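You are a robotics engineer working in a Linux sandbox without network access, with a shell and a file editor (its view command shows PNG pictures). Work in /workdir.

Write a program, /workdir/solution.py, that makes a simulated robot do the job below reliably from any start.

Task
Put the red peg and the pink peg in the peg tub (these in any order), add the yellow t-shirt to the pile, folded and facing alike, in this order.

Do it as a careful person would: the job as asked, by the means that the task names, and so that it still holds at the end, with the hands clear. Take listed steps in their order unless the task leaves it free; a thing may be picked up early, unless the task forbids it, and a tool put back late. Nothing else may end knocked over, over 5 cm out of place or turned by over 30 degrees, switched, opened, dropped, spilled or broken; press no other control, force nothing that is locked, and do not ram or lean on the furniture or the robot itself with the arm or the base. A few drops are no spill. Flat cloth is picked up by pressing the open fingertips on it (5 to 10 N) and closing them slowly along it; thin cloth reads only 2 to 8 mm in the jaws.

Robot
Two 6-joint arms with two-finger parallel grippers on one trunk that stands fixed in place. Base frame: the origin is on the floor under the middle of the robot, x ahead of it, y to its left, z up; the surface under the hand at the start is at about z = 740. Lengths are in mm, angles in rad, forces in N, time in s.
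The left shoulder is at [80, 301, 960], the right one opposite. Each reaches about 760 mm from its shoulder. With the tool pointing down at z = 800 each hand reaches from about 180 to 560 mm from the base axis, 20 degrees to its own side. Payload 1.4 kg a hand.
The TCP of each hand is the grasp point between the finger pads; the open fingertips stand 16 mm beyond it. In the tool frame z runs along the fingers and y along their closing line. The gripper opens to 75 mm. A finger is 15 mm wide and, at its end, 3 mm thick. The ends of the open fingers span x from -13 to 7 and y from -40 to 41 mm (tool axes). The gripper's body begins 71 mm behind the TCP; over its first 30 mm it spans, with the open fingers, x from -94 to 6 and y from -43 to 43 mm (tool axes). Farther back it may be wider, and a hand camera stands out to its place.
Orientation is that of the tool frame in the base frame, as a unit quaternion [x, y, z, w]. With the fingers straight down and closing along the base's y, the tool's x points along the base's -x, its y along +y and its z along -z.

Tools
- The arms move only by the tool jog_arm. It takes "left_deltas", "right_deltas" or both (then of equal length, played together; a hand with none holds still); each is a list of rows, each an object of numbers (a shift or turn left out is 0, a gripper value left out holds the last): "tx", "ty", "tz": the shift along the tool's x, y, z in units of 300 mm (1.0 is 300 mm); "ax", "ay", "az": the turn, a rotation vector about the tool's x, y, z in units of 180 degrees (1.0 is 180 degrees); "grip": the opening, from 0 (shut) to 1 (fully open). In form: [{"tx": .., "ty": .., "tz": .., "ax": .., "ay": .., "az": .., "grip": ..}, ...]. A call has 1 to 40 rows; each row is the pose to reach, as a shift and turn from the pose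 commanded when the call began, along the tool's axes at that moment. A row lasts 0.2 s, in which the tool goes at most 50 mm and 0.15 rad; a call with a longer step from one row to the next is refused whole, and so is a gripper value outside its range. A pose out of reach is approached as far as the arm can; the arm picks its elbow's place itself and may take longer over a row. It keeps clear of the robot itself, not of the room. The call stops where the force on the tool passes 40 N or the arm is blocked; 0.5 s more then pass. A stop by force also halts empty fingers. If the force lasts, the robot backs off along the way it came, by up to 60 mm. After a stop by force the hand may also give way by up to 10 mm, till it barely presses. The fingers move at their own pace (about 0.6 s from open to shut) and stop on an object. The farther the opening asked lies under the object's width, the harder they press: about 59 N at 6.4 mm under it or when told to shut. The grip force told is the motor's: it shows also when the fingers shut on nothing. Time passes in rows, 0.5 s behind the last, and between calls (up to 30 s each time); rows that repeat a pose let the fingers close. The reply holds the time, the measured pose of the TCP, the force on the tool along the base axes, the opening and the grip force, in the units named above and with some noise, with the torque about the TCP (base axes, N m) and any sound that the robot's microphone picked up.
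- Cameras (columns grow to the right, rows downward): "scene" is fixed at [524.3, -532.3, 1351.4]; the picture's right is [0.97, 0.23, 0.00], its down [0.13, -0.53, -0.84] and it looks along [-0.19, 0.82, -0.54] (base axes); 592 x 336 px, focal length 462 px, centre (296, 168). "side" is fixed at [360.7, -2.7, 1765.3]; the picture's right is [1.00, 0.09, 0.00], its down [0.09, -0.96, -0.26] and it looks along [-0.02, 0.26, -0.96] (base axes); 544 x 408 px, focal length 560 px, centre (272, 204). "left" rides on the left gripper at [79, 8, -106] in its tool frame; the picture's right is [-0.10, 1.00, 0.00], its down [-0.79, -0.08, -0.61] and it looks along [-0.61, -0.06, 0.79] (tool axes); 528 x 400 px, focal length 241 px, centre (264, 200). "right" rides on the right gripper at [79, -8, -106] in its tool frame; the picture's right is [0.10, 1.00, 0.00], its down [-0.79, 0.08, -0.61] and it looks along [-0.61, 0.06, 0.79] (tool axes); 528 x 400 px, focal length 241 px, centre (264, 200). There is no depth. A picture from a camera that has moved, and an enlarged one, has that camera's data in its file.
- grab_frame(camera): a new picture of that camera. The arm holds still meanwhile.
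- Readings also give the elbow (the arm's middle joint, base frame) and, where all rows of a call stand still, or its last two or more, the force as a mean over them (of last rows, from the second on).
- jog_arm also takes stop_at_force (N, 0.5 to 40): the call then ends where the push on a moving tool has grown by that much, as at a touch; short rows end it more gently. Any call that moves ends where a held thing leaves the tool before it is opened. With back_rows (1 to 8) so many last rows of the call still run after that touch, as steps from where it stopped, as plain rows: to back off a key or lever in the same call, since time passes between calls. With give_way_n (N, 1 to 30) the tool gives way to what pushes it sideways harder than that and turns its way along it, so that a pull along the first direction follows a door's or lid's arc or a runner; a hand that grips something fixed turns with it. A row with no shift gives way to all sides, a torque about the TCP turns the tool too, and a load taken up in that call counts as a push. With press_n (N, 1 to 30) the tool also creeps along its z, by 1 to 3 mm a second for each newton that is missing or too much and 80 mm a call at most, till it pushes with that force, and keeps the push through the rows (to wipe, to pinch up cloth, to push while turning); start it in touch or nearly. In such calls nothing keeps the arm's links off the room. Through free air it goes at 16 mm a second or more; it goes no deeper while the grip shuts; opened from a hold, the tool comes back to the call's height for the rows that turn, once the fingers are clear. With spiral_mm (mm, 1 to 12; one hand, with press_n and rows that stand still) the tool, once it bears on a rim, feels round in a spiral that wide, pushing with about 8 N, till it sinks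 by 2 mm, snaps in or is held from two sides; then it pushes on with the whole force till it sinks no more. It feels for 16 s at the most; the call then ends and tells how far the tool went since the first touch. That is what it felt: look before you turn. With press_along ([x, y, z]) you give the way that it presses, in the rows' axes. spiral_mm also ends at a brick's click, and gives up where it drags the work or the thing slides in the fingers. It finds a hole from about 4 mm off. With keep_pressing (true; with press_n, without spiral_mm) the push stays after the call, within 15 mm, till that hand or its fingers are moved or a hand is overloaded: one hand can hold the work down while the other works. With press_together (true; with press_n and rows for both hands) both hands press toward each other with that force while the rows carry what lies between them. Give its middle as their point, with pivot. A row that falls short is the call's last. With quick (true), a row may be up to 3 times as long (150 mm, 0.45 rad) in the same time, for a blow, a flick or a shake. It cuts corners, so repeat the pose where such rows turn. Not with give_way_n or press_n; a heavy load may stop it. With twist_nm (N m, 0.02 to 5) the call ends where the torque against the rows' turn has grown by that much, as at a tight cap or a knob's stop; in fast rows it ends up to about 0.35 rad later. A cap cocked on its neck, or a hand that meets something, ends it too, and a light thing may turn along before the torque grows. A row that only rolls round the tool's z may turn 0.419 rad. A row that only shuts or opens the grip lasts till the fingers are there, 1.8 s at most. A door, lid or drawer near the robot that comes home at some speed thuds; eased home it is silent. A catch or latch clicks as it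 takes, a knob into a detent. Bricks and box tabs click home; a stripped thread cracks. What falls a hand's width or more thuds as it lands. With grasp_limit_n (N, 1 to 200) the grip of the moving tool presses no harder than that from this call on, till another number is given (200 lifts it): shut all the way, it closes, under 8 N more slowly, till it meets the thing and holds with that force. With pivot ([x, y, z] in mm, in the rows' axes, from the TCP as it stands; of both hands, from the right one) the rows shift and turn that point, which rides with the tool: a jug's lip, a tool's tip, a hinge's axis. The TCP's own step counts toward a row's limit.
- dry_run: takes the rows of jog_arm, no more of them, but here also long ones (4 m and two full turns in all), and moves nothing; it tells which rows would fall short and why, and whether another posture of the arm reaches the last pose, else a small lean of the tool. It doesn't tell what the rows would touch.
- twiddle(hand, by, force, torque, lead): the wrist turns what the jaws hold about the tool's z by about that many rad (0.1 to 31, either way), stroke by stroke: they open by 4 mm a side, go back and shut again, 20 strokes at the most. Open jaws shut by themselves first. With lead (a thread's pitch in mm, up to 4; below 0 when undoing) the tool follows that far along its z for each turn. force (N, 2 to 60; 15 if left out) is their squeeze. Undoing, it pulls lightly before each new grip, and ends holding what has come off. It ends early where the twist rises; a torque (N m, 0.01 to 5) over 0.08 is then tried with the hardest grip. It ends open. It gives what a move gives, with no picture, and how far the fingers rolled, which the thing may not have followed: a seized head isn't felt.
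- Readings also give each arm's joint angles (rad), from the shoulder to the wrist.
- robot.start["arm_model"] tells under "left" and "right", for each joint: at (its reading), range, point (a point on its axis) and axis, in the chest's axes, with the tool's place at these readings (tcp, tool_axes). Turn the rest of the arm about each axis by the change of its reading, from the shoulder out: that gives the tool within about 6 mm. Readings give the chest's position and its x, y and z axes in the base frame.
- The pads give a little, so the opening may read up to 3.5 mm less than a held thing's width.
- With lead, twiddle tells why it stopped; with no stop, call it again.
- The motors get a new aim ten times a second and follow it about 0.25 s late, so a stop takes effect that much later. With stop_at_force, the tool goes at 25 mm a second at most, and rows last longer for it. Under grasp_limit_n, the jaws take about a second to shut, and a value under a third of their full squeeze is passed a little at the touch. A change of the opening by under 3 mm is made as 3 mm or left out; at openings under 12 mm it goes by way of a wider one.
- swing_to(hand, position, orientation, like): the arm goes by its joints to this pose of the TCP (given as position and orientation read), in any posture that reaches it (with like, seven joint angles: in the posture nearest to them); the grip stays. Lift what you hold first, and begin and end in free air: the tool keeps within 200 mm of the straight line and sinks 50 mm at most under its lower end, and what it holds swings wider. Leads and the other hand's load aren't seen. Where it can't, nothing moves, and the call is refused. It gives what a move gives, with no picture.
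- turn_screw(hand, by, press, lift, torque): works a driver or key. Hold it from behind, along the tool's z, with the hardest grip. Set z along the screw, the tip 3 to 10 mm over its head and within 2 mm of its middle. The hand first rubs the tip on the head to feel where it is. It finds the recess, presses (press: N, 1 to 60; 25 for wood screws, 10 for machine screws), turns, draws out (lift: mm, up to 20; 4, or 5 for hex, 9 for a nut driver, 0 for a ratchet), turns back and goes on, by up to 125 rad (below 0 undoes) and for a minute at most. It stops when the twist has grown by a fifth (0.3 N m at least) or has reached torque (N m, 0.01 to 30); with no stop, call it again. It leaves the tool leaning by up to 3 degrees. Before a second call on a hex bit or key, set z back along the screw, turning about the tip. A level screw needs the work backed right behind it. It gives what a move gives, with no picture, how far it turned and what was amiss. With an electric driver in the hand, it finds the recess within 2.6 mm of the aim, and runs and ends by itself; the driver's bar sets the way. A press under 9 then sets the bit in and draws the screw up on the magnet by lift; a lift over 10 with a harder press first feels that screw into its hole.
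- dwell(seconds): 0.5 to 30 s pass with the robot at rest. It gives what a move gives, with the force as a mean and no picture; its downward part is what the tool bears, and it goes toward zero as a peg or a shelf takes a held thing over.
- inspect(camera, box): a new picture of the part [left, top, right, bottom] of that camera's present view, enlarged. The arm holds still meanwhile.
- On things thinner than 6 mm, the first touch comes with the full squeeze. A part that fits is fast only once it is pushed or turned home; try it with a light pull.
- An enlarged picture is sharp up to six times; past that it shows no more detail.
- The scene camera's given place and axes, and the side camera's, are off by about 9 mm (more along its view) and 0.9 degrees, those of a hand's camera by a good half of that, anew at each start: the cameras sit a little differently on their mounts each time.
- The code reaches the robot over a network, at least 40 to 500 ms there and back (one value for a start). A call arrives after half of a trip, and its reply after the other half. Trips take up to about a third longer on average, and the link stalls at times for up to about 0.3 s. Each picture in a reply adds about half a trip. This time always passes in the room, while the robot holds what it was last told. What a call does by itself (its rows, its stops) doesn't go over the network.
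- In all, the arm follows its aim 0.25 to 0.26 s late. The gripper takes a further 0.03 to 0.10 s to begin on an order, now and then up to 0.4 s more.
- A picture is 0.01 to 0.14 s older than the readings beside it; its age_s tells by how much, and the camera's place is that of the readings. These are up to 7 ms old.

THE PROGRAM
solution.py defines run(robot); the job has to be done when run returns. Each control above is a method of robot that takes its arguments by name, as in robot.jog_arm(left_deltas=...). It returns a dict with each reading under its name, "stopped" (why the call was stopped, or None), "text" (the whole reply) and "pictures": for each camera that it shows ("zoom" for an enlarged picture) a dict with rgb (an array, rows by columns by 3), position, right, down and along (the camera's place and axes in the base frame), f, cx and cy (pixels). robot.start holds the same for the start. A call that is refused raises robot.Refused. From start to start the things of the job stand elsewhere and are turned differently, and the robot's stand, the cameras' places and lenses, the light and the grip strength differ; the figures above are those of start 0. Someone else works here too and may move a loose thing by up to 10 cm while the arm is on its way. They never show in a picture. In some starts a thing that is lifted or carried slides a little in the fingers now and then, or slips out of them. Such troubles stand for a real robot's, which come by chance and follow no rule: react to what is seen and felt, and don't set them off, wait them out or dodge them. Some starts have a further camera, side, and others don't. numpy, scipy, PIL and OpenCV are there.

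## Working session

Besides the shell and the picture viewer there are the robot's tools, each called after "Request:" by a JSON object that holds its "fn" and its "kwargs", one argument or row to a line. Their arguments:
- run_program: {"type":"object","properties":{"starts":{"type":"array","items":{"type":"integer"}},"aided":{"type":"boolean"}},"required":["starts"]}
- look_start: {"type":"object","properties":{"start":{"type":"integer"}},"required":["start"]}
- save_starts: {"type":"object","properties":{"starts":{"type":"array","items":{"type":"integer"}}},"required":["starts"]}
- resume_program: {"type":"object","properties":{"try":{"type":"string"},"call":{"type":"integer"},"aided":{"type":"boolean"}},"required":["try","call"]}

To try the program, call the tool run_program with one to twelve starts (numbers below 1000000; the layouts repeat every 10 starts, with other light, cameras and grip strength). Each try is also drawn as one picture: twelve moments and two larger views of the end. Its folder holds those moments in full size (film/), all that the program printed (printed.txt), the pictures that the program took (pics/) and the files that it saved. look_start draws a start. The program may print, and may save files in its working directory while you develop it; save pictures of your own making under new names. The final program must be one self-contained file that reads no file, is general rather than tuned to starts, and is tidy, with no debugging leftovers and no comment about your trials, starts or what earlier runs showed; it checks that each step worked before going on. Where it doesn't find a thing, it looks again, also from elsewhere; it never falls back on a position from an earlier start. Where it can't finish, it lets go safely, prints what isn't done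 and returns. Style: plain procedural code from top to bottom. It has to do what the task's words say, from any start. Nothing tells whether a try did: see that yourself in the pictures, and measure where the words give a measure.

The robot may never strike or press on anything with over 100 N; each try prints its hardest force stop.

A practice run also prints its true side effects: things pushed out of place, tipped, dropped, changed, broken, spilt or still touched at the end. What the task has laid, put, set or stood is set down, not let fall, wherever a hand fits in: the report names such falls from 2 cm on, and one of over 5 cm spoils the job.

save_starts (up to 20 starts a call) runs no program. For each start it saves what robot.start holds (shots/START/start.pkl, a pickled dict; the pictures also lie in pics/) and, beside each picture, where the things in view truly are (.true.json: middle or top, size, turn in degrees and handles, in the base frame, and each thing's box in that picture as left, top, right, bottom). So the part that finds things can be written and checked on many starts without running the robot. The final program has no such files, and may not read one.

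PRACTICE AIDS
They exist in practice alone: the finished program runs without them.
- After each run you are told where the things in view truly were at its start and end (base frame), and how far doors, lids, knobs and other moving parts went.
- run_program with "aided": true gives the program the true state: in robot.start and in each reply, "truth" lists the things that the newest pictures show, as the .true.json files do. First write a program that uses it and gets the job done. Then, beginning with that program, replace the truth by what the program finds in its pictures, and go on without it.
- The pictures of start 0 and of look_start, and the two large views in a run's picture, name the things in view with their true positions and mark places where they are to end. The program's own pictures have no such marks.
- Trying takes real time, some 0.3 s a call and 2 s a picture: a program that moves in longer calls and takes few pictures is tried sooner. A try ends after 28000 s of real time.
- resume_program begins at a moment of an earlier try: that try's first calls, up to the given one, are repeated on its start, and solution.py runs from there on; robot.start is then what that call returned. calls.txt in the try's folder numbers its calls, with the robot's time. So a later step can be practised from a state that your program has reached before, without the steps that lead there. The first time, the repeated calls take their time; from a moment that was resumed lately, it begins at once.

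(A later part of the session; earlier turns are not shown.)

```bash
cd /workdir && cat solution.py
```

```text
"""Put two pegs in the peg tub, then fold the yellow t-shirt and lay it on the pile.

Lengths are in mm and angles in degrees unless a name says otherwise. A hand's pose is
that of its fingertips, in the base frame, after the correction found by calibrate().
"""
import re
from collections import namedtuple

import cv2
import numpy as np
from scipy.spatial.transform import Rotation

HANDS = ("left", "right")
SIDE = {"left": 1, "right": -1}
TABLE = 740.0
CLOTH = TABLE + 2
UP = np.array([0.0, 0.0, 1.0])

# In the tool frame: the fingertips, the hand's camera, and the way it sees clear past the fingers.
TIP = np.array([5.0, 0.0, 16.0])
CAMERA = np.array([79.0, 0.0, -106.0])
CLEAR_VIEW = np.array([-0.29, 0.0, 0.96])

# Per joint: its dead band (which grows with the arm's reach), how far it droops past its
# command, its unread sag for each mm of lever, and its stiffness in N mm per rad.
PLAY = np.radians([0.43, 0.46, 1.1, 1.4, 0.85, 1.0])
PLAY_PER_REACH = np.radians([0.0, 0.29, 0.0, 0.0, 0.0, 0.0]) / 100
DROOP = np.radians([0.0, 0.2, 0.22, 0.0, 0.0, 0.0])
SAG = np.radians([0.0, -0.08, 0.0, -0.6, -0.55, -0.6]) / 100
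STIFFNESS = np.array([160.0, 160.0, 160.0, 30.0, 30.0, 20.0]) * 1000

# The flat t-shirt: u runs from the hem to the collar, v to the left of its middle.
HEM_CORNER = np.array([0.0, 166.5])
CUFF_CORNER = np.array([341.0, 261.0])
COLLAR = 449.0
HALF_OUTLINE = np.array([HEM_CORNER, (265, 166.5), (250, 205), CUFF_CORNER, (401, 156),
                         (438, 66), (COLLAR, 54), (437, 34), (434, 0)])
OUTLINE = np.vstack([HALF_OUTLINE[:-1] * [1, -1], HALF_OUTLINE[::-1]])

PEG_HEIGHT = 16.0
TUB_RIM = TABLE + 35
PILE_TOP = TABLE + 42
PILE_SIZE = np.array([229.0, 189.0])

UNKNOWN, BARE, YELLOW, GREEN, RED, PINK, BLUE, OTHER = range(8)

robot = None
now = {}  # the newest readings
arms = {}  # per hand: its arm's model and correction, and what it was last told
whites = {}  # per camera: the colour of the bare table


class Failed(Exception):
    """A step did not work, or cannot be done."""


# ---------------------------------------------------------------- geometry

def unit(angle):
    return np.array([np.cos(np.radians(angle)), np.sin(np.radians(angle))])


def heading(d):
    return float(np.degrees(np.arctan2(d[1], d[0])))


def wrap(angle, period=360.0):
    return (angle + period / 2) % period - period / 2


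def at(xy, z):
    return np.array([xy[0], xy[1], z], float)


def rotation(vector):
    return cv2.Rodrigues(np.asarray(vector, float))[0]


def rotation_vector(R):
    w = np.array([R[2, 1] - R[1, 2], R[0, 2] - R[2, 0], R[1, 0] - R[0, 1]]) / 2
    size = np.linalg.norm(w)
    return w * np.arctan2(size, (np.trace(R) - 1) / 2) / max(size, 1e-12)


def swing(tilt, toward):
    """The rotation that swings the tips of fingers that point down by tilt toward a heading."""
    return rotation(at(np.radians(tilt) * unit(toward - 90), 0))


def tool(yaw, tilt=0.0, toward=None):
    """Fingers down, closing across yaw, their tips swung out by tilt (toward yaw if not told)."""
    upright = rotation(np.radians(yaw) * UP) @ np.diag([-1.0, 1.0, -1.0])
    return swing(tilt, yaw if toward is None else toward) @ upright


def to_base(frame, uv):
    """A frame on the table is (x, y, angle)."""
    return np.asarray(uv, float) @ np.array([unit(frame[2]), unit(frame[2] + 90)]) + frame[:2]


def to_frame(frame, xy):
    return (np.asarray(xy, float)[..., :2] - frame[:2]) @ np.array([unit(frame[2]), unit(frame[2] + 90)]).T


def offsets(points, polygon):
    """Signed distances of points from a polygon's edge."""
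    sides = np.roll(polygon, -1, 0) - polygon
    d = points[:, None] - polygon
    d = d - np.clip((d * sides).sum(2) / (sides ** 2).sum(1), 0, 1)[..., None] * sides
    k = (d ** 2).sum(2).argmin(1)
    d, sides = d[np.arange(len(d)), k], sides[k]
    return np.linalg.norm(d, axis=1) * np.sign(d[:, 0] * sides[:, 1] - d[:, 1] * sides[:, 0])


def robust_fit(residuals, start, spread, scales):
    """Gauss-Newton with outliers weighted down and a normal prior around the start."""
    x = np.zeros(len(start))
    for scale in scales:
        e = residuals(start + x * spread)
        J = np.array([residuals(start + (x + d) * spread) - e for d in np.eye(len(x)) * 0.02]).T / 0.02
        w = 0.4 / (scale ** 2 + e ** 2)
        x = x - np.linalg.solve(J.T @ (J * w[:, None]) + np.eye(len(x)), J.T @ (w * e) + x)
    return start + x * spread


# ---------------------------------------------------------------- arms

def set_up_arms():
    now.update(robot.start if "left_position" in robot.start else robot.dwell(seconds=0.5))
    origin, axes = np.array(now["chest position"]), np.array(now["chest axes"])
    for hand in HANDS:
        model = robot.start["arm_model"][hand]
        limits = np.array(model["range"], float)
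        used = limits[:, 1] - limits[:, 0] > 0.1
        axis = np.array(model["axis"])[used] @ axes
        u, _, v = np.linalg.svd((np.array(model["tool_axes"]) @ axes).T)
        arms[hand] = {
            "used": used, "limits": limits[used], "at": np.array(model["at"])[used],
            "point": np.array(model["point"])[used] @ axes + origin,
            "axis": axis / np.linalg.norm(axis, axis=1)[:, None],
            "tcp": np.array(model["tcp"]) @ axes + origin, "tool": u @ v,
            "fix": np.zeros(12), "opening": 75.0, "adrift": False,
        }
        restart_from_reading(hand)


def joints(hand):
    return np.array(now[hand + "_joint angles"])[arms[hand]["used"]]


def chain(hand, q):
    """The TCP, the tool's axes, and the joints' points and axes, at the angles q."""
    arm = arms[hand]
    R, shift, points, axes = np.eye(3), np.zeros(3), [], []
    for point, axis, by in zip(arm["point"], arm["axis"], q - arm["at"]):
        points.append(R @ point + shift)
        axes.append(R @ axis)
        turn = rotation(axis * by)
        shift, R = shift + R @ (point - turn @ point), R @ turn
    return R @ arm["tcp"] + shift, R @ arm["tool"], np.array(points), np.array(axes)


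def corrected(link, fix):
    """Where fingertips and tool truly are, with the joints' zero errors and their sag."""
    tcp, R, points, axes = link
    tip = tcp + R @ TIP
    lever = np.cross(axes, tcp + R @ [10, 0, -100] - points)[:, 2]
    error = fix[:6] + SAG * lever
    return tip + error @ np.cross(axes, tip - points), rotation(error @ axes) @ R


def pose(hand):
    return corrected(chain(hand, joints(hand)), arms[hand]["fix"])


def solve_joints(hand, tip, R, q):
    """Joint readings near q that put the fingertips at this pose, or None."""
    arm = arms[hand]
    for _ in range(40):
        link = chain(hand, q)
        got, got_R = corrected(link, arm["fix"])
        error = np.r_[tip - got, 200 * rotation_vector(R @ got_R.T)]
        if np.linalg.norm(error) < 0.3:
            return q
        J = np.vstack([np.cross(link[3], got - link[2]).T, 200 * link[3].T])
        step = J.T @ np.linalg.solve(J @ J.T + 50 * np.eye(6), error)
        q = q + step * min(1.0, 0.4 / np.abs(step).max())
        q = np.clip(q, arm["limits"][:, 0] + 0.05, arm["limits"][:, 1] - 0.05)
    return None


def outward(hand, place):
    """The heading from the hand's shoulder to a place."""
    return heading(np.asarray(place[:2]) - arms[hand]["point"][0][:2])


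def can_reach(hand, tip, R):
    """Whether the arm gets there with its elbow still well bent."""
    guess = np.array([np.radians(outward(hand, tip)), 0.5, 1.3, 1.0, 1.57, 0.0])
    q = solve_joints(hand, tip, R, guess)
    return (q is not None and q[2] > 0.75 - np.arccos(min(-R[2, 2], 1)) / 3
            and abs(q[3]) < arms[hand]["limits"][3, 1] - 0.1)


def reaching(hand, tip, yaw, least=0.0, toward=None):
    """The least tilted tool at this yaw that reaches tip."""
    for tilt in np.arange(least, 86, 2.0):
        R = tool(yaw, tilt, outward(hand, tip) if toward is None else toward)
        if can_reach(hand, tip, R):
            return R
    raise Failed(f"the {hand} hand cannot reach {np.round(tip)}")


def leaned(hand, tip, R, near):
    """This pose and its joints, the tool leaning outward if the arm is too short for it otherwise."""
    for lean in range(0, 40, 2):
        axes = swing(lean, outward(hand, tip)) @ R
        q = solve_joints(hand, tip, axes, near)
        if q is not None and q[2] > 0.42:
            return (tip, axes), q
    raise Failed(f"the {hand} hand cannot reach {np.round(tip)}")


def command(hand, q, lead, push):
    """The pose to send so that the joints come to q from the side that lead tells, the fingertips pushing."""
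    tcp, R, points, axes = chain(hand, q)
    play = PLAY + PLAY_PER_REACH * np.linalg.norm((tcp - points[0])[:2])
    load = np.cross(axes, tcp + R @ TIP - points) @ push / STIFFNESS
    limits = arms[hand]["limits"]
    return chain(hand, np.clip(q + play * lead - DROOP + load, limits[:, 0] + 0.01, limits[:, 1] - 0.01))[:2]


def aim_at_reading(hand):
    arms[hand].update(q=joints(hand), aim=pose(hand), lead=np.zeros(6), push=np.zeros(3))


def restart_from_reading(hand):
    aim_at_reading(hand)
    arms[hand]["sent"] = chain(hand, joints(hand))[:2]


def fell_short(hand, within):
    """Whether the hand is off its aim; if so, it goes on from where it is."""
    arm = arms[hand]
    if np.linalg.norm(pose(hand)[0] - arm["aim"][0]) <= within:
        return False
    arm.update(q=joints(hand), aim=pose(hand), sent=command(hand, joints(hand), arm["lead"], arm["push"]))
    return True


def plan(paths, step):
    """Cut the paths into rows. Gives per hand a list of its states, one a row.

    A path is a list of (tip, tool, opening) or (tip, tool, opening, force to push with); None keeps a
    value. Each joint is commanded ahead of its motion by its dead band.
    """
    state = {h: {k: arms[h][k] for k in ("aim", "q", "lead", "push", "opening", "sent")} for h in paths}
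    rows = {h: [] for h in paths}
    for goals, longest in zip(zip(*paths.values()), np.resize(step, 99)):
        legs, count = {}, 1
        for hand, (tip, R, opening, *push) in zip(paths, goals):
            old = state[hand]
            shift = np.zeros(3) if tip is None else np.asarray(tip, float) - old["aim"][0]
            turn = np.zeros(3) if R is None else rotation_vector(R @ old["aim"][1].T)
            opening = old["opening"] if opening is None else opening
            legs[hand] = (old, shift, turn, opening, push[0] if push else np.zeros(3))
            needed = max(np.linalg.norm(shift) / longest, np.linalg.norm(turn) / 0.125)
            count = max(count, int(np.ceil(needed - 1e-6)))
        for part in np.arange(1, count + 1) / count:
            new = {}
            for hand, (old, shift, turn, opening, push) in legs.items():
                last, (tip, R) = state[hand], old["aim"]
                aim, q = leaned(hand, tip + shift * part, rotation(turn * part) @ R, last["q"])
                lead = np.clip(last["lead"] + (q - last["q"]) / 0.004, -1, 1)
                push = old["push"] + (push - old["push"]) * part
                sent = command(hand, q, lead, push)
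                new[hand] = dict(aim=aim, q=q, lead=lead, push=push, opening=opening, sent=sent)
            add_rows(rows, state, new)
            state = new
    return rows


def add_rows(rows, last, new):
    """Add one step, split up where it is longer than a row may be."""
    gaps = {h: (new[h]["sent"][0] - last[h]["sent"][0],
                rotation_vector(new[h]["sent"][1] @ last[h]["sent"][1].T)) for h in new}
    count = 1 + int(max(max(np.linalg.norm(d) / 49, np.linalg.norm(r) / 0.147) for d, r in gaps.values()))
    for hand, (shift, turn) in gaps.items():
        tcp, R = last[hand]["sent"]
        for part in np.arange(1, count + 1) / count:
            rows[hand].append(dict(new[hand], sent=(tcp + shift * part, rotation(turn * part) @ R)))


def as_deltas(hand, rows):
    """The rows in the form that jog_arm takes."""
    tcp, R = arms[hand]["sent"]
    deltas = []
    for row in rows:
        values = np.r_[R.T @ (row["sent"][0] - tcp) / 300, rotation_vector(R.T @ row["sent"][1]) / np.pi,
                       row["opening"] / 75]
        deltas.append(dict(zip(("tx", "ty", "tz", "ax", "ay", "az", "grip"), map(float, values))))
    return deltas


def move(paths, step=40.0, **options):
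    """Play the hands' paths together, step mm a row (or a step for each leg); True if they ran to their end."""
    rows = plan(paths, step)
    while any(rows.values()):
        now.update(robot.jog_arm(**{h + "_deltas": as_deltas(h, rows[h][:40]) for h in rows}, **options))
        cut = re.search(r"(?:stopped in|as far as the arm can:) row (\d+)", now["text"])
        played = max(int(cut[1]), 1) if cut else 40
        for hand in rows:
            arms[hand].update(rows[hand][:played][-1], adrift=arms[hand]["adrift"] or bool(cut))
        rows = {h: rows[h][played:] for h in rows}
        if now["stopped"]:
            for hand in HANDS:
                restart_from_reading(hand)
                arms[hand]["adrift"] = True
            return False
        if cut and any([fell_short(hand, 15) for hand in rows]):
            return False
    return True


def realign(hand):
    """A call that ends early shifts the robot's commanded pose. In free air, set it to the one on record."""
    if arms[hand]["adrift"]:
        tcp, R = arms[hand]["sent"]
        try:
            now.update(robot.swing_to(hand=hand, position=tcp.tolist(), like=list(now[hand + "_joint angles"]),
                                      orientation=Rotation.from_matrix(R).as_quat().tolist()))
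            arms[hand]["adrift"] = False
        except robot.Refused:
            fell_short(hand, 8)


def is_clear(paths):
    """Whether the paths can be played without an arm meeting the robot."""
    try:
        rows = plan(paths, 60.0)
    except Failed:
        return False
    picked = np.unique(np.linspace(0, len(rows[next(iter(rows))]) - 1, 12).round().astype(int))
    reply = robot.dry_run(**{h + "_deltas": as_deltas(h, [rows[h][i] for i in picked]) for h in rows})
    return "short" not in reply["text"]


def settle(hands, within=3.5):
    """Take out what friction has left between the aim and the reading."""
    for _ in range(2):
        paths = {h: [(*arms[h]["aim"], None)] for h in hands
                 if np.linalg.norm(pose(h)[0] - arms[h]["aim"][0]) > within}
        if not paths:
            return
        for hand in paths:
            aim_at_reading(hand)
        move(paths)


def go(hand, tip, R, opening=None, clear=850.0):
    """Bring one hand to a pose, travelling no lower than clear and turning the way its wrist can."""
    here, here_R = arms[hand]["aim"]
    path = [(tip, R, opening)]
    if np.linalg.norm(tip[:2] - here[:2]) > 40:
        if tip[2] < clear:
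            path.insert(0, (at(tip, clear), R, opening))
        rolls = [wrap(heading(-axes[:2, 0]) - outward(hand, p)) for p, axes in ((here, here_R), (tip, R))]
        if abs(rolls[0] - rolls[1]) > 90:
            middle = at((here + tip) / 2, max(clear, (here[2] + tip[2]) / 2))
< truncated lines 370-1044 >
...e shirt to the goal frame. Gives the holds."""
    for _ in range(3):
        edges = zip(side_hands(side), (CUFF_CORNER - [3, 2], (seam_place(frame), HEM_CORNER[1])))
        try:
            holds = take_side(frame, side, {h: (u, side * v) for h, (u, v) in edges})
            paths = {h: [(at(to_base(f, hold), arms[h]["aim"][0][2] + 10), None, None) for f in (frame, goal)]
                     for h, hold in holds.items()}
            if move(paths, step=(10, 14)) and all(holds_cloth(h) for h in holds):
                return holds
        except Failed as reason:
            print("Looking again:", reason)
        let_go({h: 12 for h in HANDS}, unit(frame[2] + side * 90))
        frame = find_flat_shirt(frame, side)
    raise Failed("the yellow t-shirt could not be held by its side")


def turn_over(frame, side, holds):
    """Carry the holds over that side's fold line and lay them down."""
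    paths = {}
    for hand, (u, v) in holds.items():
        line, yaws, tilt, toward = ((abs(FOLD_LINE[side]), (-8, -14), 8, None) if hand == side_hands(side)[0]
                                    else (SEAM_LINE, (46, 10), 38, 78))
        reach = max(side * v - line - 3, 10)
        places = [at(to_base(frame, (u, v - side * (reach + past))), CLOTH + max(height + 3, 14))
                  for past, height in over_fold(reach, 16)]
        paths[hand] = [(p, reaching(hand, p, frame[2] + side * yaw, tilt, toward), None)
                       for p, yaw in zip(places, np.linspace(*yaws, len(places)))]
    carry(paths, [24] * 6 + [16, 12])
    let_go({h: 20 for h in holds}, unit(frame[2] - side * 90))


def fold_side(frame, side, holds):
    """Turn the held side in, and again whatever is then seen beyond its line. Gives the shirt's outline."""
    cuff_hand, seam_hand = side_hands(side)
    for _ in range(3):
        turn_over(frame, side, holds)
        view = look_at_shirt(frame, (225, 20 if side > 0 else -110), cuff_hand)
        points = yellow_outline([view], frame, CLOTH + 4)
        rest(cuff_hand)
        sleeve, u = border(points, 1, side, 260, 400), seam_place(frame)
        edges = {cuff_hand: sleeve[np.argmax(side * sleeve[:, 1])]}
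        if side > 0:
            edges[seam_hand] = (u, edge_at(points, 1, side, u - 5, u + 25))
        edges = {h: (u, v) for h, (u, v) in edges.items() if side * (v - FOLD_LINE[side]) > 28}
        if not edges:
            return points
        holds = take_side(frame, side, edges)
    raise Failed("a side of the yellow t-shirt would not stay folded in")


def fold_in_half(frame, points):
    """Lay the hem on the shoulders, a little inside their left edge. Gives the frame at the middle of the fold."""
    way, corners = unit(frame[2]), {}
    for hand, s in SIDE.items():
        v = s * max(s * edge_at(points, 1, s, 10, 45) - 15, 58)
        corners[hand] = to_base(frame, (edge_at(points, 0, -1, v - 8, v + 8) - 6, v))
    shift = np.clip(edge_at(points, 1, 1, 300, 400) - HEM_INSET - edge_at(points, 1, 1, 10, 45), -20, 20)
    tilt = np.interp(np.linalg.norm(corners["left"] - corners["right"]), (130, 190, 240), (30, 20, 10))
    holds = pinch({h: Grip(corners[h], way, tool(frame[2] - s * 88, tilt), 30, 4.5, 1.5) for h, s in SIDE.items()})
    holds = {h: to_frame(frame, p) for h, p in holds.items()}

    def place(hand, u, aside, height):
        return at(to_base(frame, (u, holds[hand][1] + aside)), CLOTH + height)

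    held = np.mean([u for u, v in holds.values()])
    above = max(held, 280 - frame[0])
    carry({h: [(place(h, held, 0, 20), None, None), (place(h, above, 0, 260), tool(frame[2] - s * 88, 26), None)]
           for h, s in SIDE.items()}, (10, 25))
    points = yellow_outline([look(h) for h in HANDS], frame, CLOTH + 3)
    neck = np.clip(np.percentile(points[np.abs(points[:, 1]) < 75, 0], 99.8), above + 220, above + 310)
    fold, reach = neck - FOLDED_LENGTH, COLLAR - held - FOLDED_LENGTH - 9
    paths = {h: [] for h in HANDS}
    for past, height in over_fold(reach, 16)[3:]:
        for hand, s in SIDE.items():
            tip = place(hand, fold + past * (1 - s * HEM_SKEW / reach), shift * past / reach, max(height + 14, 15))
            yaw = frame[2] - s * (88 - 10 * past / reach)
            paths[hand].append((tip, reaching(hand, tip, yaw, tilt + 8, yaw + s * 30 * past / reach), None))
    carry(paths, (25, 25, 25, 20, 14))
    for hand, s in SIDE.items():
        ahead = arms[hand]["aim"][0] + at(way * 20, 0)
        R = reaching(hand, ahead + UP * 30, frame[2] - s * 78, tilt + 8, frame[2] - s * 48)
        paths[hand] = [(None, None, 24.0), (None, None, None), (ahead, R, None), (ahead + UP * 35, R, None),
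                       (ahead + at(unit(frame[2] + s * 140) * 70, 90), R, None)]
    move(paths, step=(40, 40, 15, 20, 40))
    rest(*HANDS)
    return np.r_[to_base(frame, (fold, 0)), frame[2]]


def fold_shirt(frame):
    """Make the three folds on the table. Gives the frame at the middle of the last one."""
    frame = find_flat_shirt(frame, -1)
    goal = np.array([WORK_HEM[0], max(WORK_HEM[1], frame[1] - LONGEST_DRAG), 0])
    holds = drag_by_side(frame, -1, goal)
    let_go({"left": 6}, unit(goal[2] - 90))
    fold_side(goal, -1, {"right": holds["right"]})
    frame = find_flat_shirt(goal, 1)
    goal = np.r_[to_base(frame, (0, 8)), frame[2]]
    return fold_in_half(goal, fold_side(goal, 1, drag_by_side(frame, 1, goal)))


def measure_bundle(frame):
    """The shirt folded in half: the frame at its near left corner, and its length."""
    points = yellow_outline([look_at_shirt(frame, (115, 0))], frame, CLOTH + 12)
    fold = edge_at(points, 0, -1, -40, 70)
    edge = border(points, 1, 1, fold + 20, fold + 190)
    slope, offset = np.polyfit(*edge.T, 1)
    corner = np.r_[to_base(frame, (fold, offset + slope * fold)), frame[2] + np.degrees(slope)]
    length = np.percentile(points[np.abs(points[:, 1]) < 75, 0], 99.8) - fold
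    if abs(length - PILE_SIZE[0]) > 40 or np.any(np.ptp(points, axis=0) > (300, 330)):
        raise Failed("the yellow t-shirt did not fold neatly in half")
    return corner, length


# ---------------------------------------------------------------- the pile
# Both hands are needed to lay the shirt, and the right one does not reach the pile's place.
# So the pile is drawn up beside the shirt and pushed back afterwards.

# Per hand, in the pile's frame: how far left it goes while the shirt's right side trails onto the pile,
# and what is added along and across the pile to the place of its hold, for the cloth's sag.
TRAIL = {"left": 118.0, "right": 125.0}
ALLOWANCE = {"left": (14.0, -4.0), "right": (11.0, 11.0)}

# Per hand: its yaw, its tilt and the tilt's heading at each place of the way over the pile.
LAYING_TOOLS = {
    "left": ((-30, 14, -30), (-30, 14, -30), (-30, 18, -30), (-30, 22, -20), (-30, 22, -15),
             (-28, 18, -15), (-24, 10, -15), (-20, 4, -15), (-16, 0, -15), (-14, 0, -15)),
    "right": ((47, 34, 47), (40, 44, 56), (26, 60, 70), (16, 72, 74), (12, 76, 74),
              (8, 76, 74), (4, 72, 74), (0, 68, 74), (-4, 60, 74), (-6, 56, 74)),
}


def pile_route(pile, goal):
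    """Frames from the pile's to the goal's. Pushed from its side it goes where it points, so it is steered."""
    gap = goal[:2] - pile[:2]
    s, t = np.sign(gap[1]), np.linspace(0, 1, 11)[:, None]
    first, last = (s * np.linalg.norm(gap) * unit(frame[2] + 90) for frame in (pile, goal))
    places = pile[:2] + gap * t ** 2 * (3 - 2 * t) + first * t * (1 - t) ** 2 + last * t ** 2 * (t - 1)
    ways = s * (gap * 6 * t * (1 - t) + first * (1 - t) * (1 - 3 * t) + last * t * (3 * t - 2))
    return [np.r_[place, np.clip(heading(way) - 90, -28, 28)] for place, way in zip(places, ways)]


def push_pile(pile, goal):
    """Slide the pile to the goal frame, the open fingertips against the side of its lowest shirt."""
    s = np.sign(goal[1] - pile[1])

    def pusher(frame, gap, z, push=0.0):
        tip = at(to_base(frame, (0, -s * (PILE_SIZE[1] / 2 + gap))), z)
        yaw = np.clip(frame[2] - s * 90, outward("left", tip) - 122, outward("left", tip) + 112)
        return tip, (reaching("left", tip, yaw) if s < 0 else tool(yaw, -11)), None, -UP * push

    go("left", *pusher(pile, 34, 850)[:2], 75.0, clear=870)
    down = [pusher(pile, 34, TABLE + 25), pusher(pile, 34, TABLE + 3), pusher(pile, 34, TABLE, 7)]
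    move({"left": down}, step=(20, 7, 3))
    low = np.clip(pose("left")[0][2], TABLE - 5, TABLE + 10) + 11
    path = [pusher(pile, 34, low)] + [pusher(frame, -1, low) for frame in pile_route(pile, goal)]
    pushed = move({"left": path}, step=[6, 7] + [13] * 10)
    tip = arms["left"]["aim"][0] + at(unit(goal[2] - s * 90) * (28 if pushed else 10), 4)
    above = at(tip, 865)
    move({"left": [(tip, None, None), (above, reaching("left", above, goal[2] - s * 85), None)]}, step=(10, 30))


def move_pile(pile, goal, within):
    """Push the pile till it is seen no more than within mm short of the goal. Gives where it then is."""
    s = np.sign(goal[1] - pile[1])
    for _ in range(3):
        if s * to_frame(pile[:3], goal)[1] <= within:
            break
        aside, ahead = to_frame(pile[:3], goal)
        aside = np.clip(aside, -abs(ahead) / 3, abs(ahead) / 3)
        turn = np.clip(goal[2] - pile[2], -abs(ahead) / 8, abs(ahead) / 8)
        push_pile(pile, np.r_[to_base(pile, (aside, ahead)), pile[2] + turn])
        pile = find_pile(goal, -85 if s < 0 else 10)
    return pile


def take_bundle(corner):
    """Pinch all layers of the left edge, near the fold and near the shoulder. Gives the holds in the corner's frame."""
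    grips = {}
    for hand, u, out, yaw, tilt, opening, roll, least in (("right", 32, 5, 47, 33, 43, 6.5, 2.8),
                                                          ("left", 174, 7, -30, 14, 52, 10, 4.6)):
        point = to_base(corner, (u - opening * np.sin(np.radians(yaw)), out))
        grips[hand] = Grip(point, unit(corner[2] + yaw - 90), tool(corner[2] + yaw, tilt), opening, roll, least)
    return {h: to_frame(corner, p) for h, p in pinch(grips).items()}


def lay_on_pile(corner, length, pile, holds):
    """Lift the shirt by its left edge, let its right side trail onto the pile, and lay it over, front up."""
    paths = {}
    for hand, (u, v) in holds.items():
        along, fold = np.array([u - length / 2, PILE_SIZE[1] / 2]) + ALLOWANCE[hand]
        route = [(-60, 184 + v), (36, 231 + v), (TRAIL[hand], 236 + v), (TRAIL[hand] + 4, 196 + v)]
        route += [(fold - past, max(height + 18, 16)) for past, height in over_fold(PILE_SIZE[1] + v, 24)[4:]]
        places = [at(to_base(corner, (u, v)), CLOTH + 30), at(to_base(corner, (u, v + 15)), PILE_TOP + 60)]
        places += [at(to_base(pile, (along, across)), PILE_TOP + height) for across, height in route]
        paths[hand] = [(p, reaching(hand, p, pile[2] + yaw, tilt, toward), None)
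                       for p, (yaw, tilt, toward) in zip(places, LAYING_TOOLS[hand])]
    carry({h: path[:6] for h, path in paths.items()}, (10, 20, 22, 22, 20, 15))
    carry({h: path[6:] for h, path in paths.items()}, (18, 20, 18, 12))


def leave_on_pile(pile):
    """Open one hand after the other, each brushing the held edge flat as it draws out to the right."""
    onward = at(unit(pile[2] - 90), 0)
    for hand in ("right", "left"):
        tip = arms[hand]["aim"][0]
        if hand == "left":
            move({hand: [(tip, tool(pile[2] + 4, 45, pile[2] + 74), None)]})
        path = [(None, None, 22.0), (None, None, None), (tip + onward * 24, None, None),
                (tip + onward * 49 + UP * 8, None, None), (at(tip + onward * 134, 870), tool(0, 25, 60), None)]
        move({hand: path}, step=(40, 40, 10, 14, 40))
        rest(hand)


def press_flat(pile):
    """Press down the edge that was held, with the flat side of the right hand's shut fingers."""
    R = tool(pile[2] - 4, 64, pile[2] + 80)
    places = [at(to_base(pile, (u, -42)), PILE_TOP + 8) for u in (-88, -45, 30)]
    go("right", places[0] + UP * 70, R, 0.0)
    for place in places:
        move({"right": [(place + UP * 55, R, None), (place + UP * 8, R, None)] + [(place, R, None, -UP * 12)] * 3
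              + [(place + UP * 55, R, None)]}, step=(30, 10, 4, 4, 4, 20))
    move({"right": [(at(to_base(pile, (0, -200)), 880), tool(0, 25, 60), 40.0)]})
    rest("right")


def misfit_on_pile(pile):
    """How far the shirt's edges lie from the pile's at most."""
    view = look_from_above("left", pile, pile[2] - 85, 1020)
    points = np.argwhere(top_view(view, pile[:3], (-200, 200, -200, 200), PILE_TOP + 14) == YELLOW) - 199.5
    if len(points) < 10000:
        raise Failed("it is not seen there")
    edges = np.percentile(points, (0.3, 99.7), axis=0) - np.outer((-0.5, 0.5), PILE_SIZE)
    return np.abs(edges).max()


def add_to_pile(frame, home):
    """Lay the folded shirt on the pile. Gives what is amiss afterwards."""
    corner, length = measure_bundle(frame)
    home = find_pile(home)
    beside = np.r_[to_base(corner, (length / 2 - 18, PILE_SIZE[1] / 2 + 40)), corner[2] + 6]
    pile = move_pile(home, beside, 25)
    amiss = []
    try:
        corner, length = measure_bundle(frame)
        rest("left")
        lay_on_pile(corner, length, pile, take_bundle(corner))
        leave_on_pile(pile)
        press_flat(pile)
        misfit = misfit_on_pile(pile)
        print(f"The yellow t-shirt's edges are seen within {misfit:.0f} mm of the pile's.")
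        if misfit > 25:
            amiss.append("the yellow t-shirt does not lie neatly on the pile")
    except Failed as reason:
        amiss.append(f"the yellow t-shirt is not on the pile: {reason}")
        let_go_safely()
    pile = move_pile(pile, home, 20)
    if np.linalg.norm(pile[:2] - home[:2]) > 50:
        amiss.append("the pile is not back in its place")
    return amiss


# ---------------------------------------------------------------- the job

def let_go_safely():
    """Set down whatever the hands still hold, and take them away."""
    holding = [h for h in HANDS if arms[h]["opening"] == 0]
    if holding:
        move({h: [(at(arms[h]["aim"][0], TABLE + 10), None, None)] for h in holding}, step=8, stop_at_force=12)
        move({h: [(None, None, 35.0), (None, None, None)] for h in holding}, grasp_limit_n=200)
    rest(*HANDS)


def run(the_robot):
    global robot
    robot = the_robot
    set_up_arms()
    undone = ["the pegs are not both in the tub", "the yellow t-shirt is not on the pile"]
    try:
        frame = find_shirt_and_calibrate()
        pile = find_pile(None)
        put_pegs_in_tub(pile)
        undone.pop(0)
        undone = add_to_pile(fold_shirt(frame), pile)
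    except (Failed, robot.Refused) as reason:
        print("Stopped:", reason)
    try:
        let_go_safely()
    except (Failed, robot.Refused) as reason:
        undone.append(f"the hands are not clear: {reason}")
    print("Not done: " + "; ".join(undone) if undone else "Done.")
```

View /workdir/v/p.png

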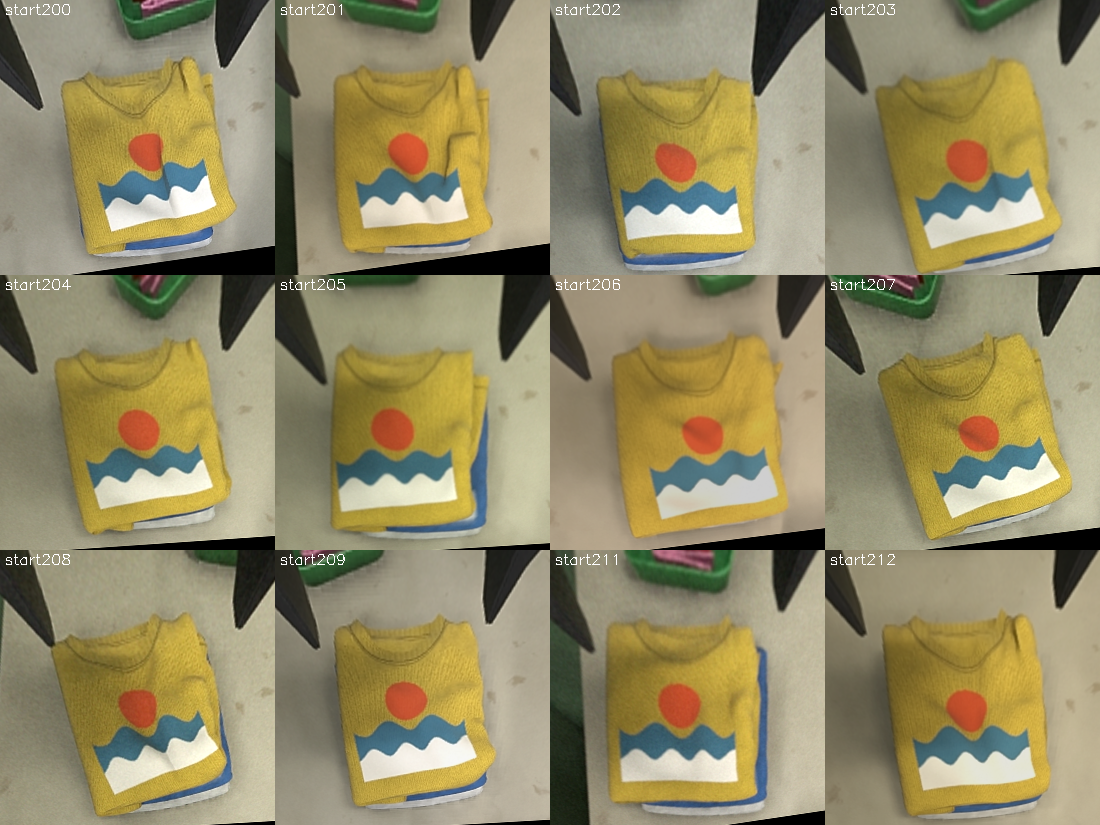

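```bash
cd /workdir && sed -n 368,720p solution.py
```

```text
        if abs(rolls[0] - rolls[1]) > 90:
            middle = at((here + tip) / 2, max(clear, (here[2] + tip[2]) / 2))
            path.insert(0, (middle, reaching(hand, middle, outward(hand, middle) + np.mean(rolls)), opening))
        if here[2] < clear - 20:
            path.insert(0, (at(here, clear), None, None))
    if not move({hand: path}):
        raise Failed(f"the {hand} hand was held up on its way")
    realign(hand)


def resting(hand):
    place = arms[hand]["point"][0][:2] + [210, SIDE[hand] * 60]
    return at(place, 930), tool(SIDE[hand] * 10), None


def rest(*hands):
    """Lift the hands and draw them back to their own sides."""
    paths = {}
    for hand in hands:
        tip = arms[hand]["aim"][0]
        lift = max(870 - tip[2], 0)
        back = lift / 3 if tip[0] > 400 else 0
        paths[hand] = [(tip + at(-unit(outward(hand, tip)) * back, lift), None, None), resting(hand)]
    if not move(paths):
        raise Failed("a hand was held up on its way back")
    for hand in hands:
        realign(hand)


# ---------------------------------------------------------------- pictures

def camera_pose(view, fix=None):
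    """The place and axes of a view's camera; a hand's camera with its arm's correction."""
    if view["link"] is None:
        return view["place"], view["axes"]
    fix = arms[view["camera"]]["fix"] if fix is None else fix
    tip, R = corrected(view["link"], fix)
    return tip + R @ (view["place"] + fix[9:12] - TIP), R @ rotation(fix[6:9]) @ view["axes"]


def project(view, points):
    place, axes = camera_pose(view)
    d = (points - place) @ axes
    return d[..., :2] / np.maximum(d[..., 2:], 1e-3) * view["f"] + view["centre"]


def on_plane(view, pixels, z, fix=None):
    """Where the pixels' rays meet the height z, and about how many mm a pixel spans there."""
    place, axes = camera_pose(view, fix)
    rays = np.c_[(pixels - view["centre"]) / view["f"], np.ones(len(pixels))] @ axes.T
    down = np.maximum(-rays[:, 2], 0.02)
    depth = (place[2] - z) / down
    span = depth * np.sqrt(np.linalg.norm(rays, axis=1) / down) / view["f"]
    return place[:2] + rays[:, :2] * depth[:, None], span


def hand_mask(view, opening):
    """The pixels of a hand camera that its own gripper covers."""
    mask = np.zeros(view["rgb"].shape[:2], np.uint8)
    tip, R = corrected(view["link"], arms[view["camera"]]["fix"])
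    half = opening / 2
    parts = [[(x, s * y, z) for s in (-1, 1) for x, y, z in ((8, 70, -64), (-94, 70, -100), (20, 60, -90))]]
    for s in (-1, 1):
        parts.append([(x, s * (half + y), z) for x, y, z in
                      ((8, -2, 17), (8, 6, 17), (10, -3, -68), (10, 30, -52), (-35, -3, -68), (-14, -2, 17))])
    for part in parts:
        corners = project(view, tip + (np.array(part) - TIP) @ R.T)
        cv2.fillConvexPoly(mask, cv2.convexHull(np.clip(corners, -3000, 3000).astype(np.int32)), 1)
    return mask > 0


def table_colour(view):
    """The colour of the bare table in this camera, which serves as its white."""
    grid = np.mgrid[260:740:10, -250:620:10].reshape(2, -1).T
    u, v = project(view, np.c_[grid, np.full(len(grid), TABLE)]).astype(int).T
    rows, columns = view["rgb"].shape[:2]
    inside = (u >= 0) & (u < columns) & (v >= 0) & (v < rows)
    colours = cv2.blur(view["rgb"], (3, 3))[v[inside], u[inside]] + 1.0
    colours = colours[(colours.min(1) > 0.6 * colours.max(1)) & (colours.max(1) < 250)]
    if len(colours) < 30:
        return np.array([1.03, 1.0, 0.85])
    colours = colours[colours.sum(1) >= np.median(colours.sum(1))]
    return np.median(colours / colours[:, 1:2], axis=0)


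def colour_labels(rgb, white):
    """A label for each pixel, by its hue and chroma against the table's colour."""
    image = cv2.GaussianBlur(rgb.astype(np.float32), (0, 0), 0.7) / white + 4
    a, b = np.log(image[..., 0] / image[..., 1]), np.log(image[..., 2] / image[..., 1])
    chroma, hue, light = np.hypot(a, b), np.degrees(np.arctan2(b, a)), image.max(2)
    labels = np.where(chroma < 0.38, BARE, OTHER).astype(np.uint8)
    for label, least, first, last in ((OTHER, 0.2, -160, -115), (YELLOW, 0.38, -100, -65), (GREEN, 0.5, -165, -125),
                                      (RED, 0.38, -25, 14), (PINK, 0.25, 20, 50), (BLUE, 0.3, 115, 170)):
        labels[(chroma > least) & (hue > first) & (hue < last)] = label
    labels[light < 0.22 * np.percentile(light, 80)] = UNKNOWN
    return labels


def as_view(camera, picture):
    """A picture with its labels. A hand's camera is kept in its tool frame, so that it can be corrected later."""
    view = {"camera": camera, "rgb": picture["rgb"], "f": picture["f"], "link": None,
            "centre": np.array([picture["cx"], picture["cy"]]), "place": np.array(picture["position"], float),
            "axes": np.array([picture["right"], picture["down"], picture["along"]], float).T}
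    if camera in HANDS:
        R = Rotation.from_quat(now[camera + "_orientation"]).as_matrix()
        view.update(link=chain(camera, joints(camera)), axes=R.T @ view["axes"],
                    place=(view["place"] - now[camera + "_position"]) @ R)
    if camera not in whites:
        whites[camera] = table_colour(view)
    view["labels"] = colour_labels(view["rgb"], whites[camera])
    if camera in HANDS:
        view["labels"][hand_mask(view, now[camera + "_grip_width"])] = UNKNOWN
    return view


def look(camera):
    if camera in HANDS:
        now.update(robot.dwell(seconds=0.5))
    reply = robot.grab_frame(camera=camera)
    return as_view(camera, reply["pictures"][camera])


def viewpoint(hand, place, yaw, height):
    """The pose at this height from which the hand's camera has a place in clear view."""
    for tilt in np.arange(0, 50, 3.0):
        R = tool(yaw, tilt, outward(hand, place))
        camera, ray = R @ (CAMERA - TIP), R @ CLEAR_VIEW
        tip = at(place[:2] - camera[:2] - ray[:2] * (TABLE + 15 - height - camera[2]) / ray[2], height)
        if can_reach(hand, tip, R):
            return tip, R
    raise Failed(f"the {hand} hand cannot look at {np.round(place[:2])}")


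def look_from_above(hand, place, yaw, height):
    go(hand, *viewpoint(hand, place, yaw, height), 75.0 if arms[hand]["opening"] else None)
    return look(hand)


def top_view(view, frame, box, z):
    """The labels on a 1 mm grid over box = (first u, last u, first v, last v) of a frame, at height z."""
    uv = np.moveaxis(np.mgrid[box[0]:box[1], box[2]:box[3]], 0, -1) + 0.5
    xy = to_base(frame, uv)
    pixels = project(view, np.dstack([xy, np.full(xy.shape[:2], z)])) - 0.5
    return cv2.remap(view["labels"], np.clip(pixels, -9, 9000).astype(np.float32), None, cv2.INTER_NEAREST)


def blobs(mask, bridge):
    """The connected parts of a mask, gaps and holes closed, as arrays of grid points; largest first."""
    kernel = cv2.getStructuringElement(cv2.MORPH_ELLIPSE, (bridge, bridge))
    closed = cv2.morphologyEx(mask.astype(np.uint8), cv2.MORPH_CLOSE, kernel)
    found = []
    for contour in cv2.findContours(closed, cv2.RETR_EXTERNAL, cv2.CHAIN_APPROX_SIMPLE)[0]:
        if cv2.contourArea(contour) > 150:
            found.append(np.argwhere(cv2.drawContours(np.zeros_like(closed), [contour], 0, 1, -1)) + 0.5)
    return sorted(found, key=len, reverse=True)


def rectangle(points):
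    """The smallest rectangle round the points, as (x, y, angle of its length, length, width)."""
    (x, y), (a, b), angle = cv2.minAreaRect(points.astype(np.float32))
    return np.array([x, y, wrap(angle + (90 if b > a else 0), 180), max(a, b), min(a, b)])


def find_things(view, colours, z, bridge):
    """The patches of a colour, or of several together, on the table, as arrays of base (x, y)."""
    box = (180, 860, -260, 740)
    labels = top_view(view, np.zeros(3), box, z)
    return [points + [box[0], box[2]] for points in blobs(np.isin(labels, colours), bridge)]


def cloth_edge(view, most):
    """Pixels along which yellow meets the bare table."""
    labels, near = view["labels"], np.ones((3, 3), np.uint8)
    yellow, bare = (labels == YELLOW).astype(np.uint8), (labels == BARE).astype(np.uint8)
    yellow = cv2.morphologyEx(yellow, cv2.MORPH_OPEN, np.ones((5, 5), np.uint8))
    edge = (yellow & cv2.dilate(bare, near)) | (bare & cv2.dilate(yellow, near))
    edge &= cv2.erode((labels == YELLOW).astype(np.uint8) | bare, np.ones((5, 5), np.uint8), borderValue=0)
    pixels = np.argwhere(edge)[:, ::-1] + 0.5
    return pixels[np.linspace(0, len(pixels) - 1, min(most, len(pixels))).astype(int)]


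# ---------------------------------------------------------------- finding the shirt, calibration

def search_shirt(views):
    """The flat shirt's frame, roughly, from any views: the placing of the outline that covers most yellow."""
    box, cell = (40, 940, -500, 700), 10
    votes = 0
    for view in views:
        labels = top_view(view, np.zeros(3), box, CLOTH)
        votes = votes + cv2.resize((labels == YELLOW) - 0.5 * (labels == BARE), None, fx=1 / cell, fy=1 / cell,
                                   interpolation=cv2.INTER_AREA)
    best, middle = (0.0, None), np.array([225.0, 0.0])
    for angle in range(-180, 180, 5):
        shape = to_base(np.array([320, 320, angle]), OUTLINE - middle) / cell
        mask = cv2.fillPoly(np.zeros((64, 64), np.float32), [shape[:, ::-1].round().astype(np.int32)], 1)
        score = cv2.filter2D(np.clip(votes, -1, 1), -1, mask / mask.sum(), borderType=cv2.BORDER_CONSTANT)
        if score.max() > best[0]:
            place = (np.array(np.unravel_index(score.argmax(), score.shape)) + 0.5) * cell + [box[0], box[2]]
            best = score.max(), np.r_[place - unit(angle) * middle[0], angle]
    return best[1] if best[0] > 0.5 else None


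def shirt_edge(view, frame, most):
    """The cloth's edge pixels that lie near the outline in this frame, and are seen sharply."""
    pixels = cloth_edge(view, 2000)
    points, span = on_plane(view, pixels, CLOTH)
    pixels = pixels[(np.abs(offsets(to_frame(frame, points), OUTLINE)) < 25 + 15 * span) & (span < 3.2)]
    return pixels[np.linspace(0, len(pixels) - 1, min(most, len(pixels))).astype(int)]


def fit_shirt(views, frame, side=-1):
    """The shirt's frame fitted to the edges seen (for side 1, to its left ones), and the share that it explains."""
    points = np.vstack([on_plane(v, shirt_edge(v, frame, 300), CLOTH)[0] for v in views])
    if side > 0:
        points = points[to_frame(frame, points)[:, 1] > -40]
    if len(points) < 40:
        return frame, 0.0
    frame = robust_fit(lambda f: offsets(to_frame(f, points), OUTLINE), frame, np.array([50, 50, 15]),
                       (30, 20, 12, 8, 5, 3, 3))
    return frame, float(np.mean(np.abs(offsets(to_frame(frame, points), OUTLINE)) < 7))


def find_fingertips(views):
    """The open fingertips in the tool frame and in the picture: they alone stay dark in all views."""
    light = np.max([cv2.GaussianBlur(v["rgb"].max(2) / np.percentile(v["rgb"].max(2), 80), (0, 0), 0.7)
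                    for v in views], axis=0)
    points = np.array([[5.5, -40.2, 16], [5.5, 40.2, 16]])
    d = (points - views[0]["place"]) @ views[0]["axes"]
    found = []
    for u, v in (d[:, :2] / d[:, 2:] * views[0]["f"] + views[0]["centre"] - 25).astype(int):
        patch = light[v:v + 55, u:u + 50]
        dark = patch < (np.percentile(patch, 3) + np.percentile(patch, 80)) / 2
        _, parts, sizes, _ = cv2.connectedComponentsWithStats(dark.astype(np.uint8))
        rows, columns = np.nonzero(parts == 1 + sizes[1:, cv2.CC_STAT_AREA].argmax())
        found.append((u + columns[rows <= rows.min() + 1].mean() + 0.5, v + rows.min()))
    return points, np.array(found)


def calibration_views(frame):
    """Each hand looks at the shirt from high up and from where it will later work."""
    views = {}
    x, y = to_base(frame, (225, 0)) - [225, 0]
    for hand, s in SIDE.items():
        views[hand] = []
        for dx, dy, z, yaw, tilt, toward in ((60, 160, 990, -15, 10, None), (190, 110, 990, -90, 14, None),
                                             (270, 210, 860, 10, 22, 10), (170, 60, 920, 45, 10, None),
                                             (60, -90, 860, -55, 27, -55)):
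            tip = np.array([max(x + dx, 300), np.clip(y, -50, 110) + s * dy, z])
            go(hand, tip, reaching(hand, tip, s * yaw, tilt, None if toward is None else s * toward), 75.0)
            views[hand].append(look(hand))
        rest(hand)
    return views


def calibrate(views, frame):
    """Fit the joints' zero errors, the cameras' mounts and the shirt's frame so that all views agree."""
    edges = {h: [shirt_edge(v, frame, 90) for v in views[h]] for h in HANDS}
    tips = {h: find_fingertips(views[h]) for h in HANDS}

    def misfits(x):
        found = []
        for hand, fix in zip(HANDS, x[:24].reshape(2, 12)):
            for view, pixels in zip(views[hand], edges[hand]):
                points, span = on_plane(view, pixels, CLOTH, fix)
                found.append(offsets(to_frame(x[24:], points), OUTLINE) / (0.6 * span + 0.25))
            view = views[hand][0]
            d = (tips[hand][0] - view["place"] - fix[9:12]) @ rotation(fix[6:9]) @ view["axes"]
            found.append(np.tile((d[:, :2] / d[:, 2:] * view["f"] + view["centre"] - tips[hand][1]).ravel(), 12))
        return found

    spread = np.repeat([0.012, 0.04, 0.008, 4.5], 3)
    x = robust_fit(lambda x: np.concatenate(misfits(x)), np.r_[np.zeros(24), frame],
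                   np.r_[spread, spread, 30, 30, 8], (20, 12, 8, 5, 3, 2, 2, 2))
    errors = [np.median(np.abs(e)) for e in misfits(x) if len(e) > 20]
    if len(errors) < 9 or np.mean(np.array(errors) < 3) < 0.85:
        return None
    for hand, fix in zip(HANDS, x[:24].reshape(2, 12)):
        arms[hand]["fix"] = fix
        arms[hand]["aim"] = corrected(chain(hand, arms[hand]["q"]), fix)
    return x[24:]


def find_shirt_and_calibrate():
    views = [as_view(camera, picture) for camera, picture in robot.start["pictures"].items()]
    rest(*HANDS)
    for attempt in range(3):
        frame = search_shirt(views)
        if frame is not None:
            frame = fit_shirt(views, frame)[0]
            frame = calibrate(calibration_views(frame), frame)
        if frame is not None:
            return frame
        views = [look("scene")]
        for hand, s in SIDE.items():
            views.append(look_from_above(hand, np.array([440 + 30 * attempt, 80 + s * 80]), -s * 70, 1000))
            rest(hand)
    raise Failed("the flat yellow t-shirt was not found")


# ---------------------------------------------------------------- finding the pegs, the tub and the pile

# A raster over all that the left hand reaches, from in front of its shoulder outward.
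SEARCH_PLACES = [np.array([x, y], float) for y in (320, 500, 140, -40) for x in (420, 570, 270)]


def nearest(candidates, near):
    """The candidate nearest to a place, the first if no place is given, or None."""
    return min(candidates, key=lambda c: 0 if near is None else np.linalg.norm(c[:2] - near[:2]), default=None)


def is_whole(view, thing, z):
    """Whether nothing hides the border of a rectangle."""
    length, width = int(thing[3] / 2) + 6, int(thing[4] / 2) + 6
    return np.mean(top_view(view, thing[:3], (-length, length, -width, width), z) == UNKNOWN) < 0.02


def see_peg(view, colour, near, z=TABLE + PEG_HEIGHT / 2, shortest=62):
    """The peg of this colour as a rectangle along its middle line, or None."""
    pegs = []
    for points in find_things(view, colour, z, 9):
        frame = np.r_[points.mean(0), wrap(heading(np.linalg.eigh(np.cov(points.T))[1][:, 1]), 180)]
        u, v = to_frame(frame, points).T
        if shortest < np.ptp(u) < 110 and np.ptp(v) < 36:
            pegs.append(np.r_[to_base(frame, ((u.min() + u.max()) / 2, 0)), frame[2], np.ptp(u), np.ptp(v)])
    return nearest(pegs, near)


def see_tub(view, near):
    """The tub's rim as a rectangle, or None."""
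    tubs = [rectangle(points) for points in find_things(view, GREEN, TUB_RIM, 13) if len(points) > 5000]
    return nearest([t for t in tubs if 100 < t[3] < 175 and 60 < t[4] < 125 and t[1] > -100], near)


def see_pile(view, near):
    """The top of the pile as a rectangle along its length, with the yellow shirt if that lies on it; or None."""
    for colours, z in ((BLUE, PILE_TOP - 10), ((BLUE, YELLOW), PILE_TOP + 10)):
        piles = [rectangle(points) for points in find_things(view, colours, z, 25) if len(points) > 22000]
        piles = [p for p in piles if 200 < p[3] < 290 and 165 < p[4] < 260 and p[1] > 120]
        if piles:
            pile = nearest(piles, near)
            return pile if abs(pile[2]) < 45 else np.r_[pile[:2], wrap(pile[2], 90), pile[4], pile[3]]
    return None


def glimpses(view, colour, z):
    """The places within the left hand's reach at which something shows this colour."""
    places = [points.mean(0) for points in find_things(view, colour, z, 13)]
    return [place for place in places if place[0] < 780 and place[1] > -100][:3]


def search(name, see, colour, near, yaw, z, height):
    """Look for a thing till it lies wholly in view. Gives that view and the thing.
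```

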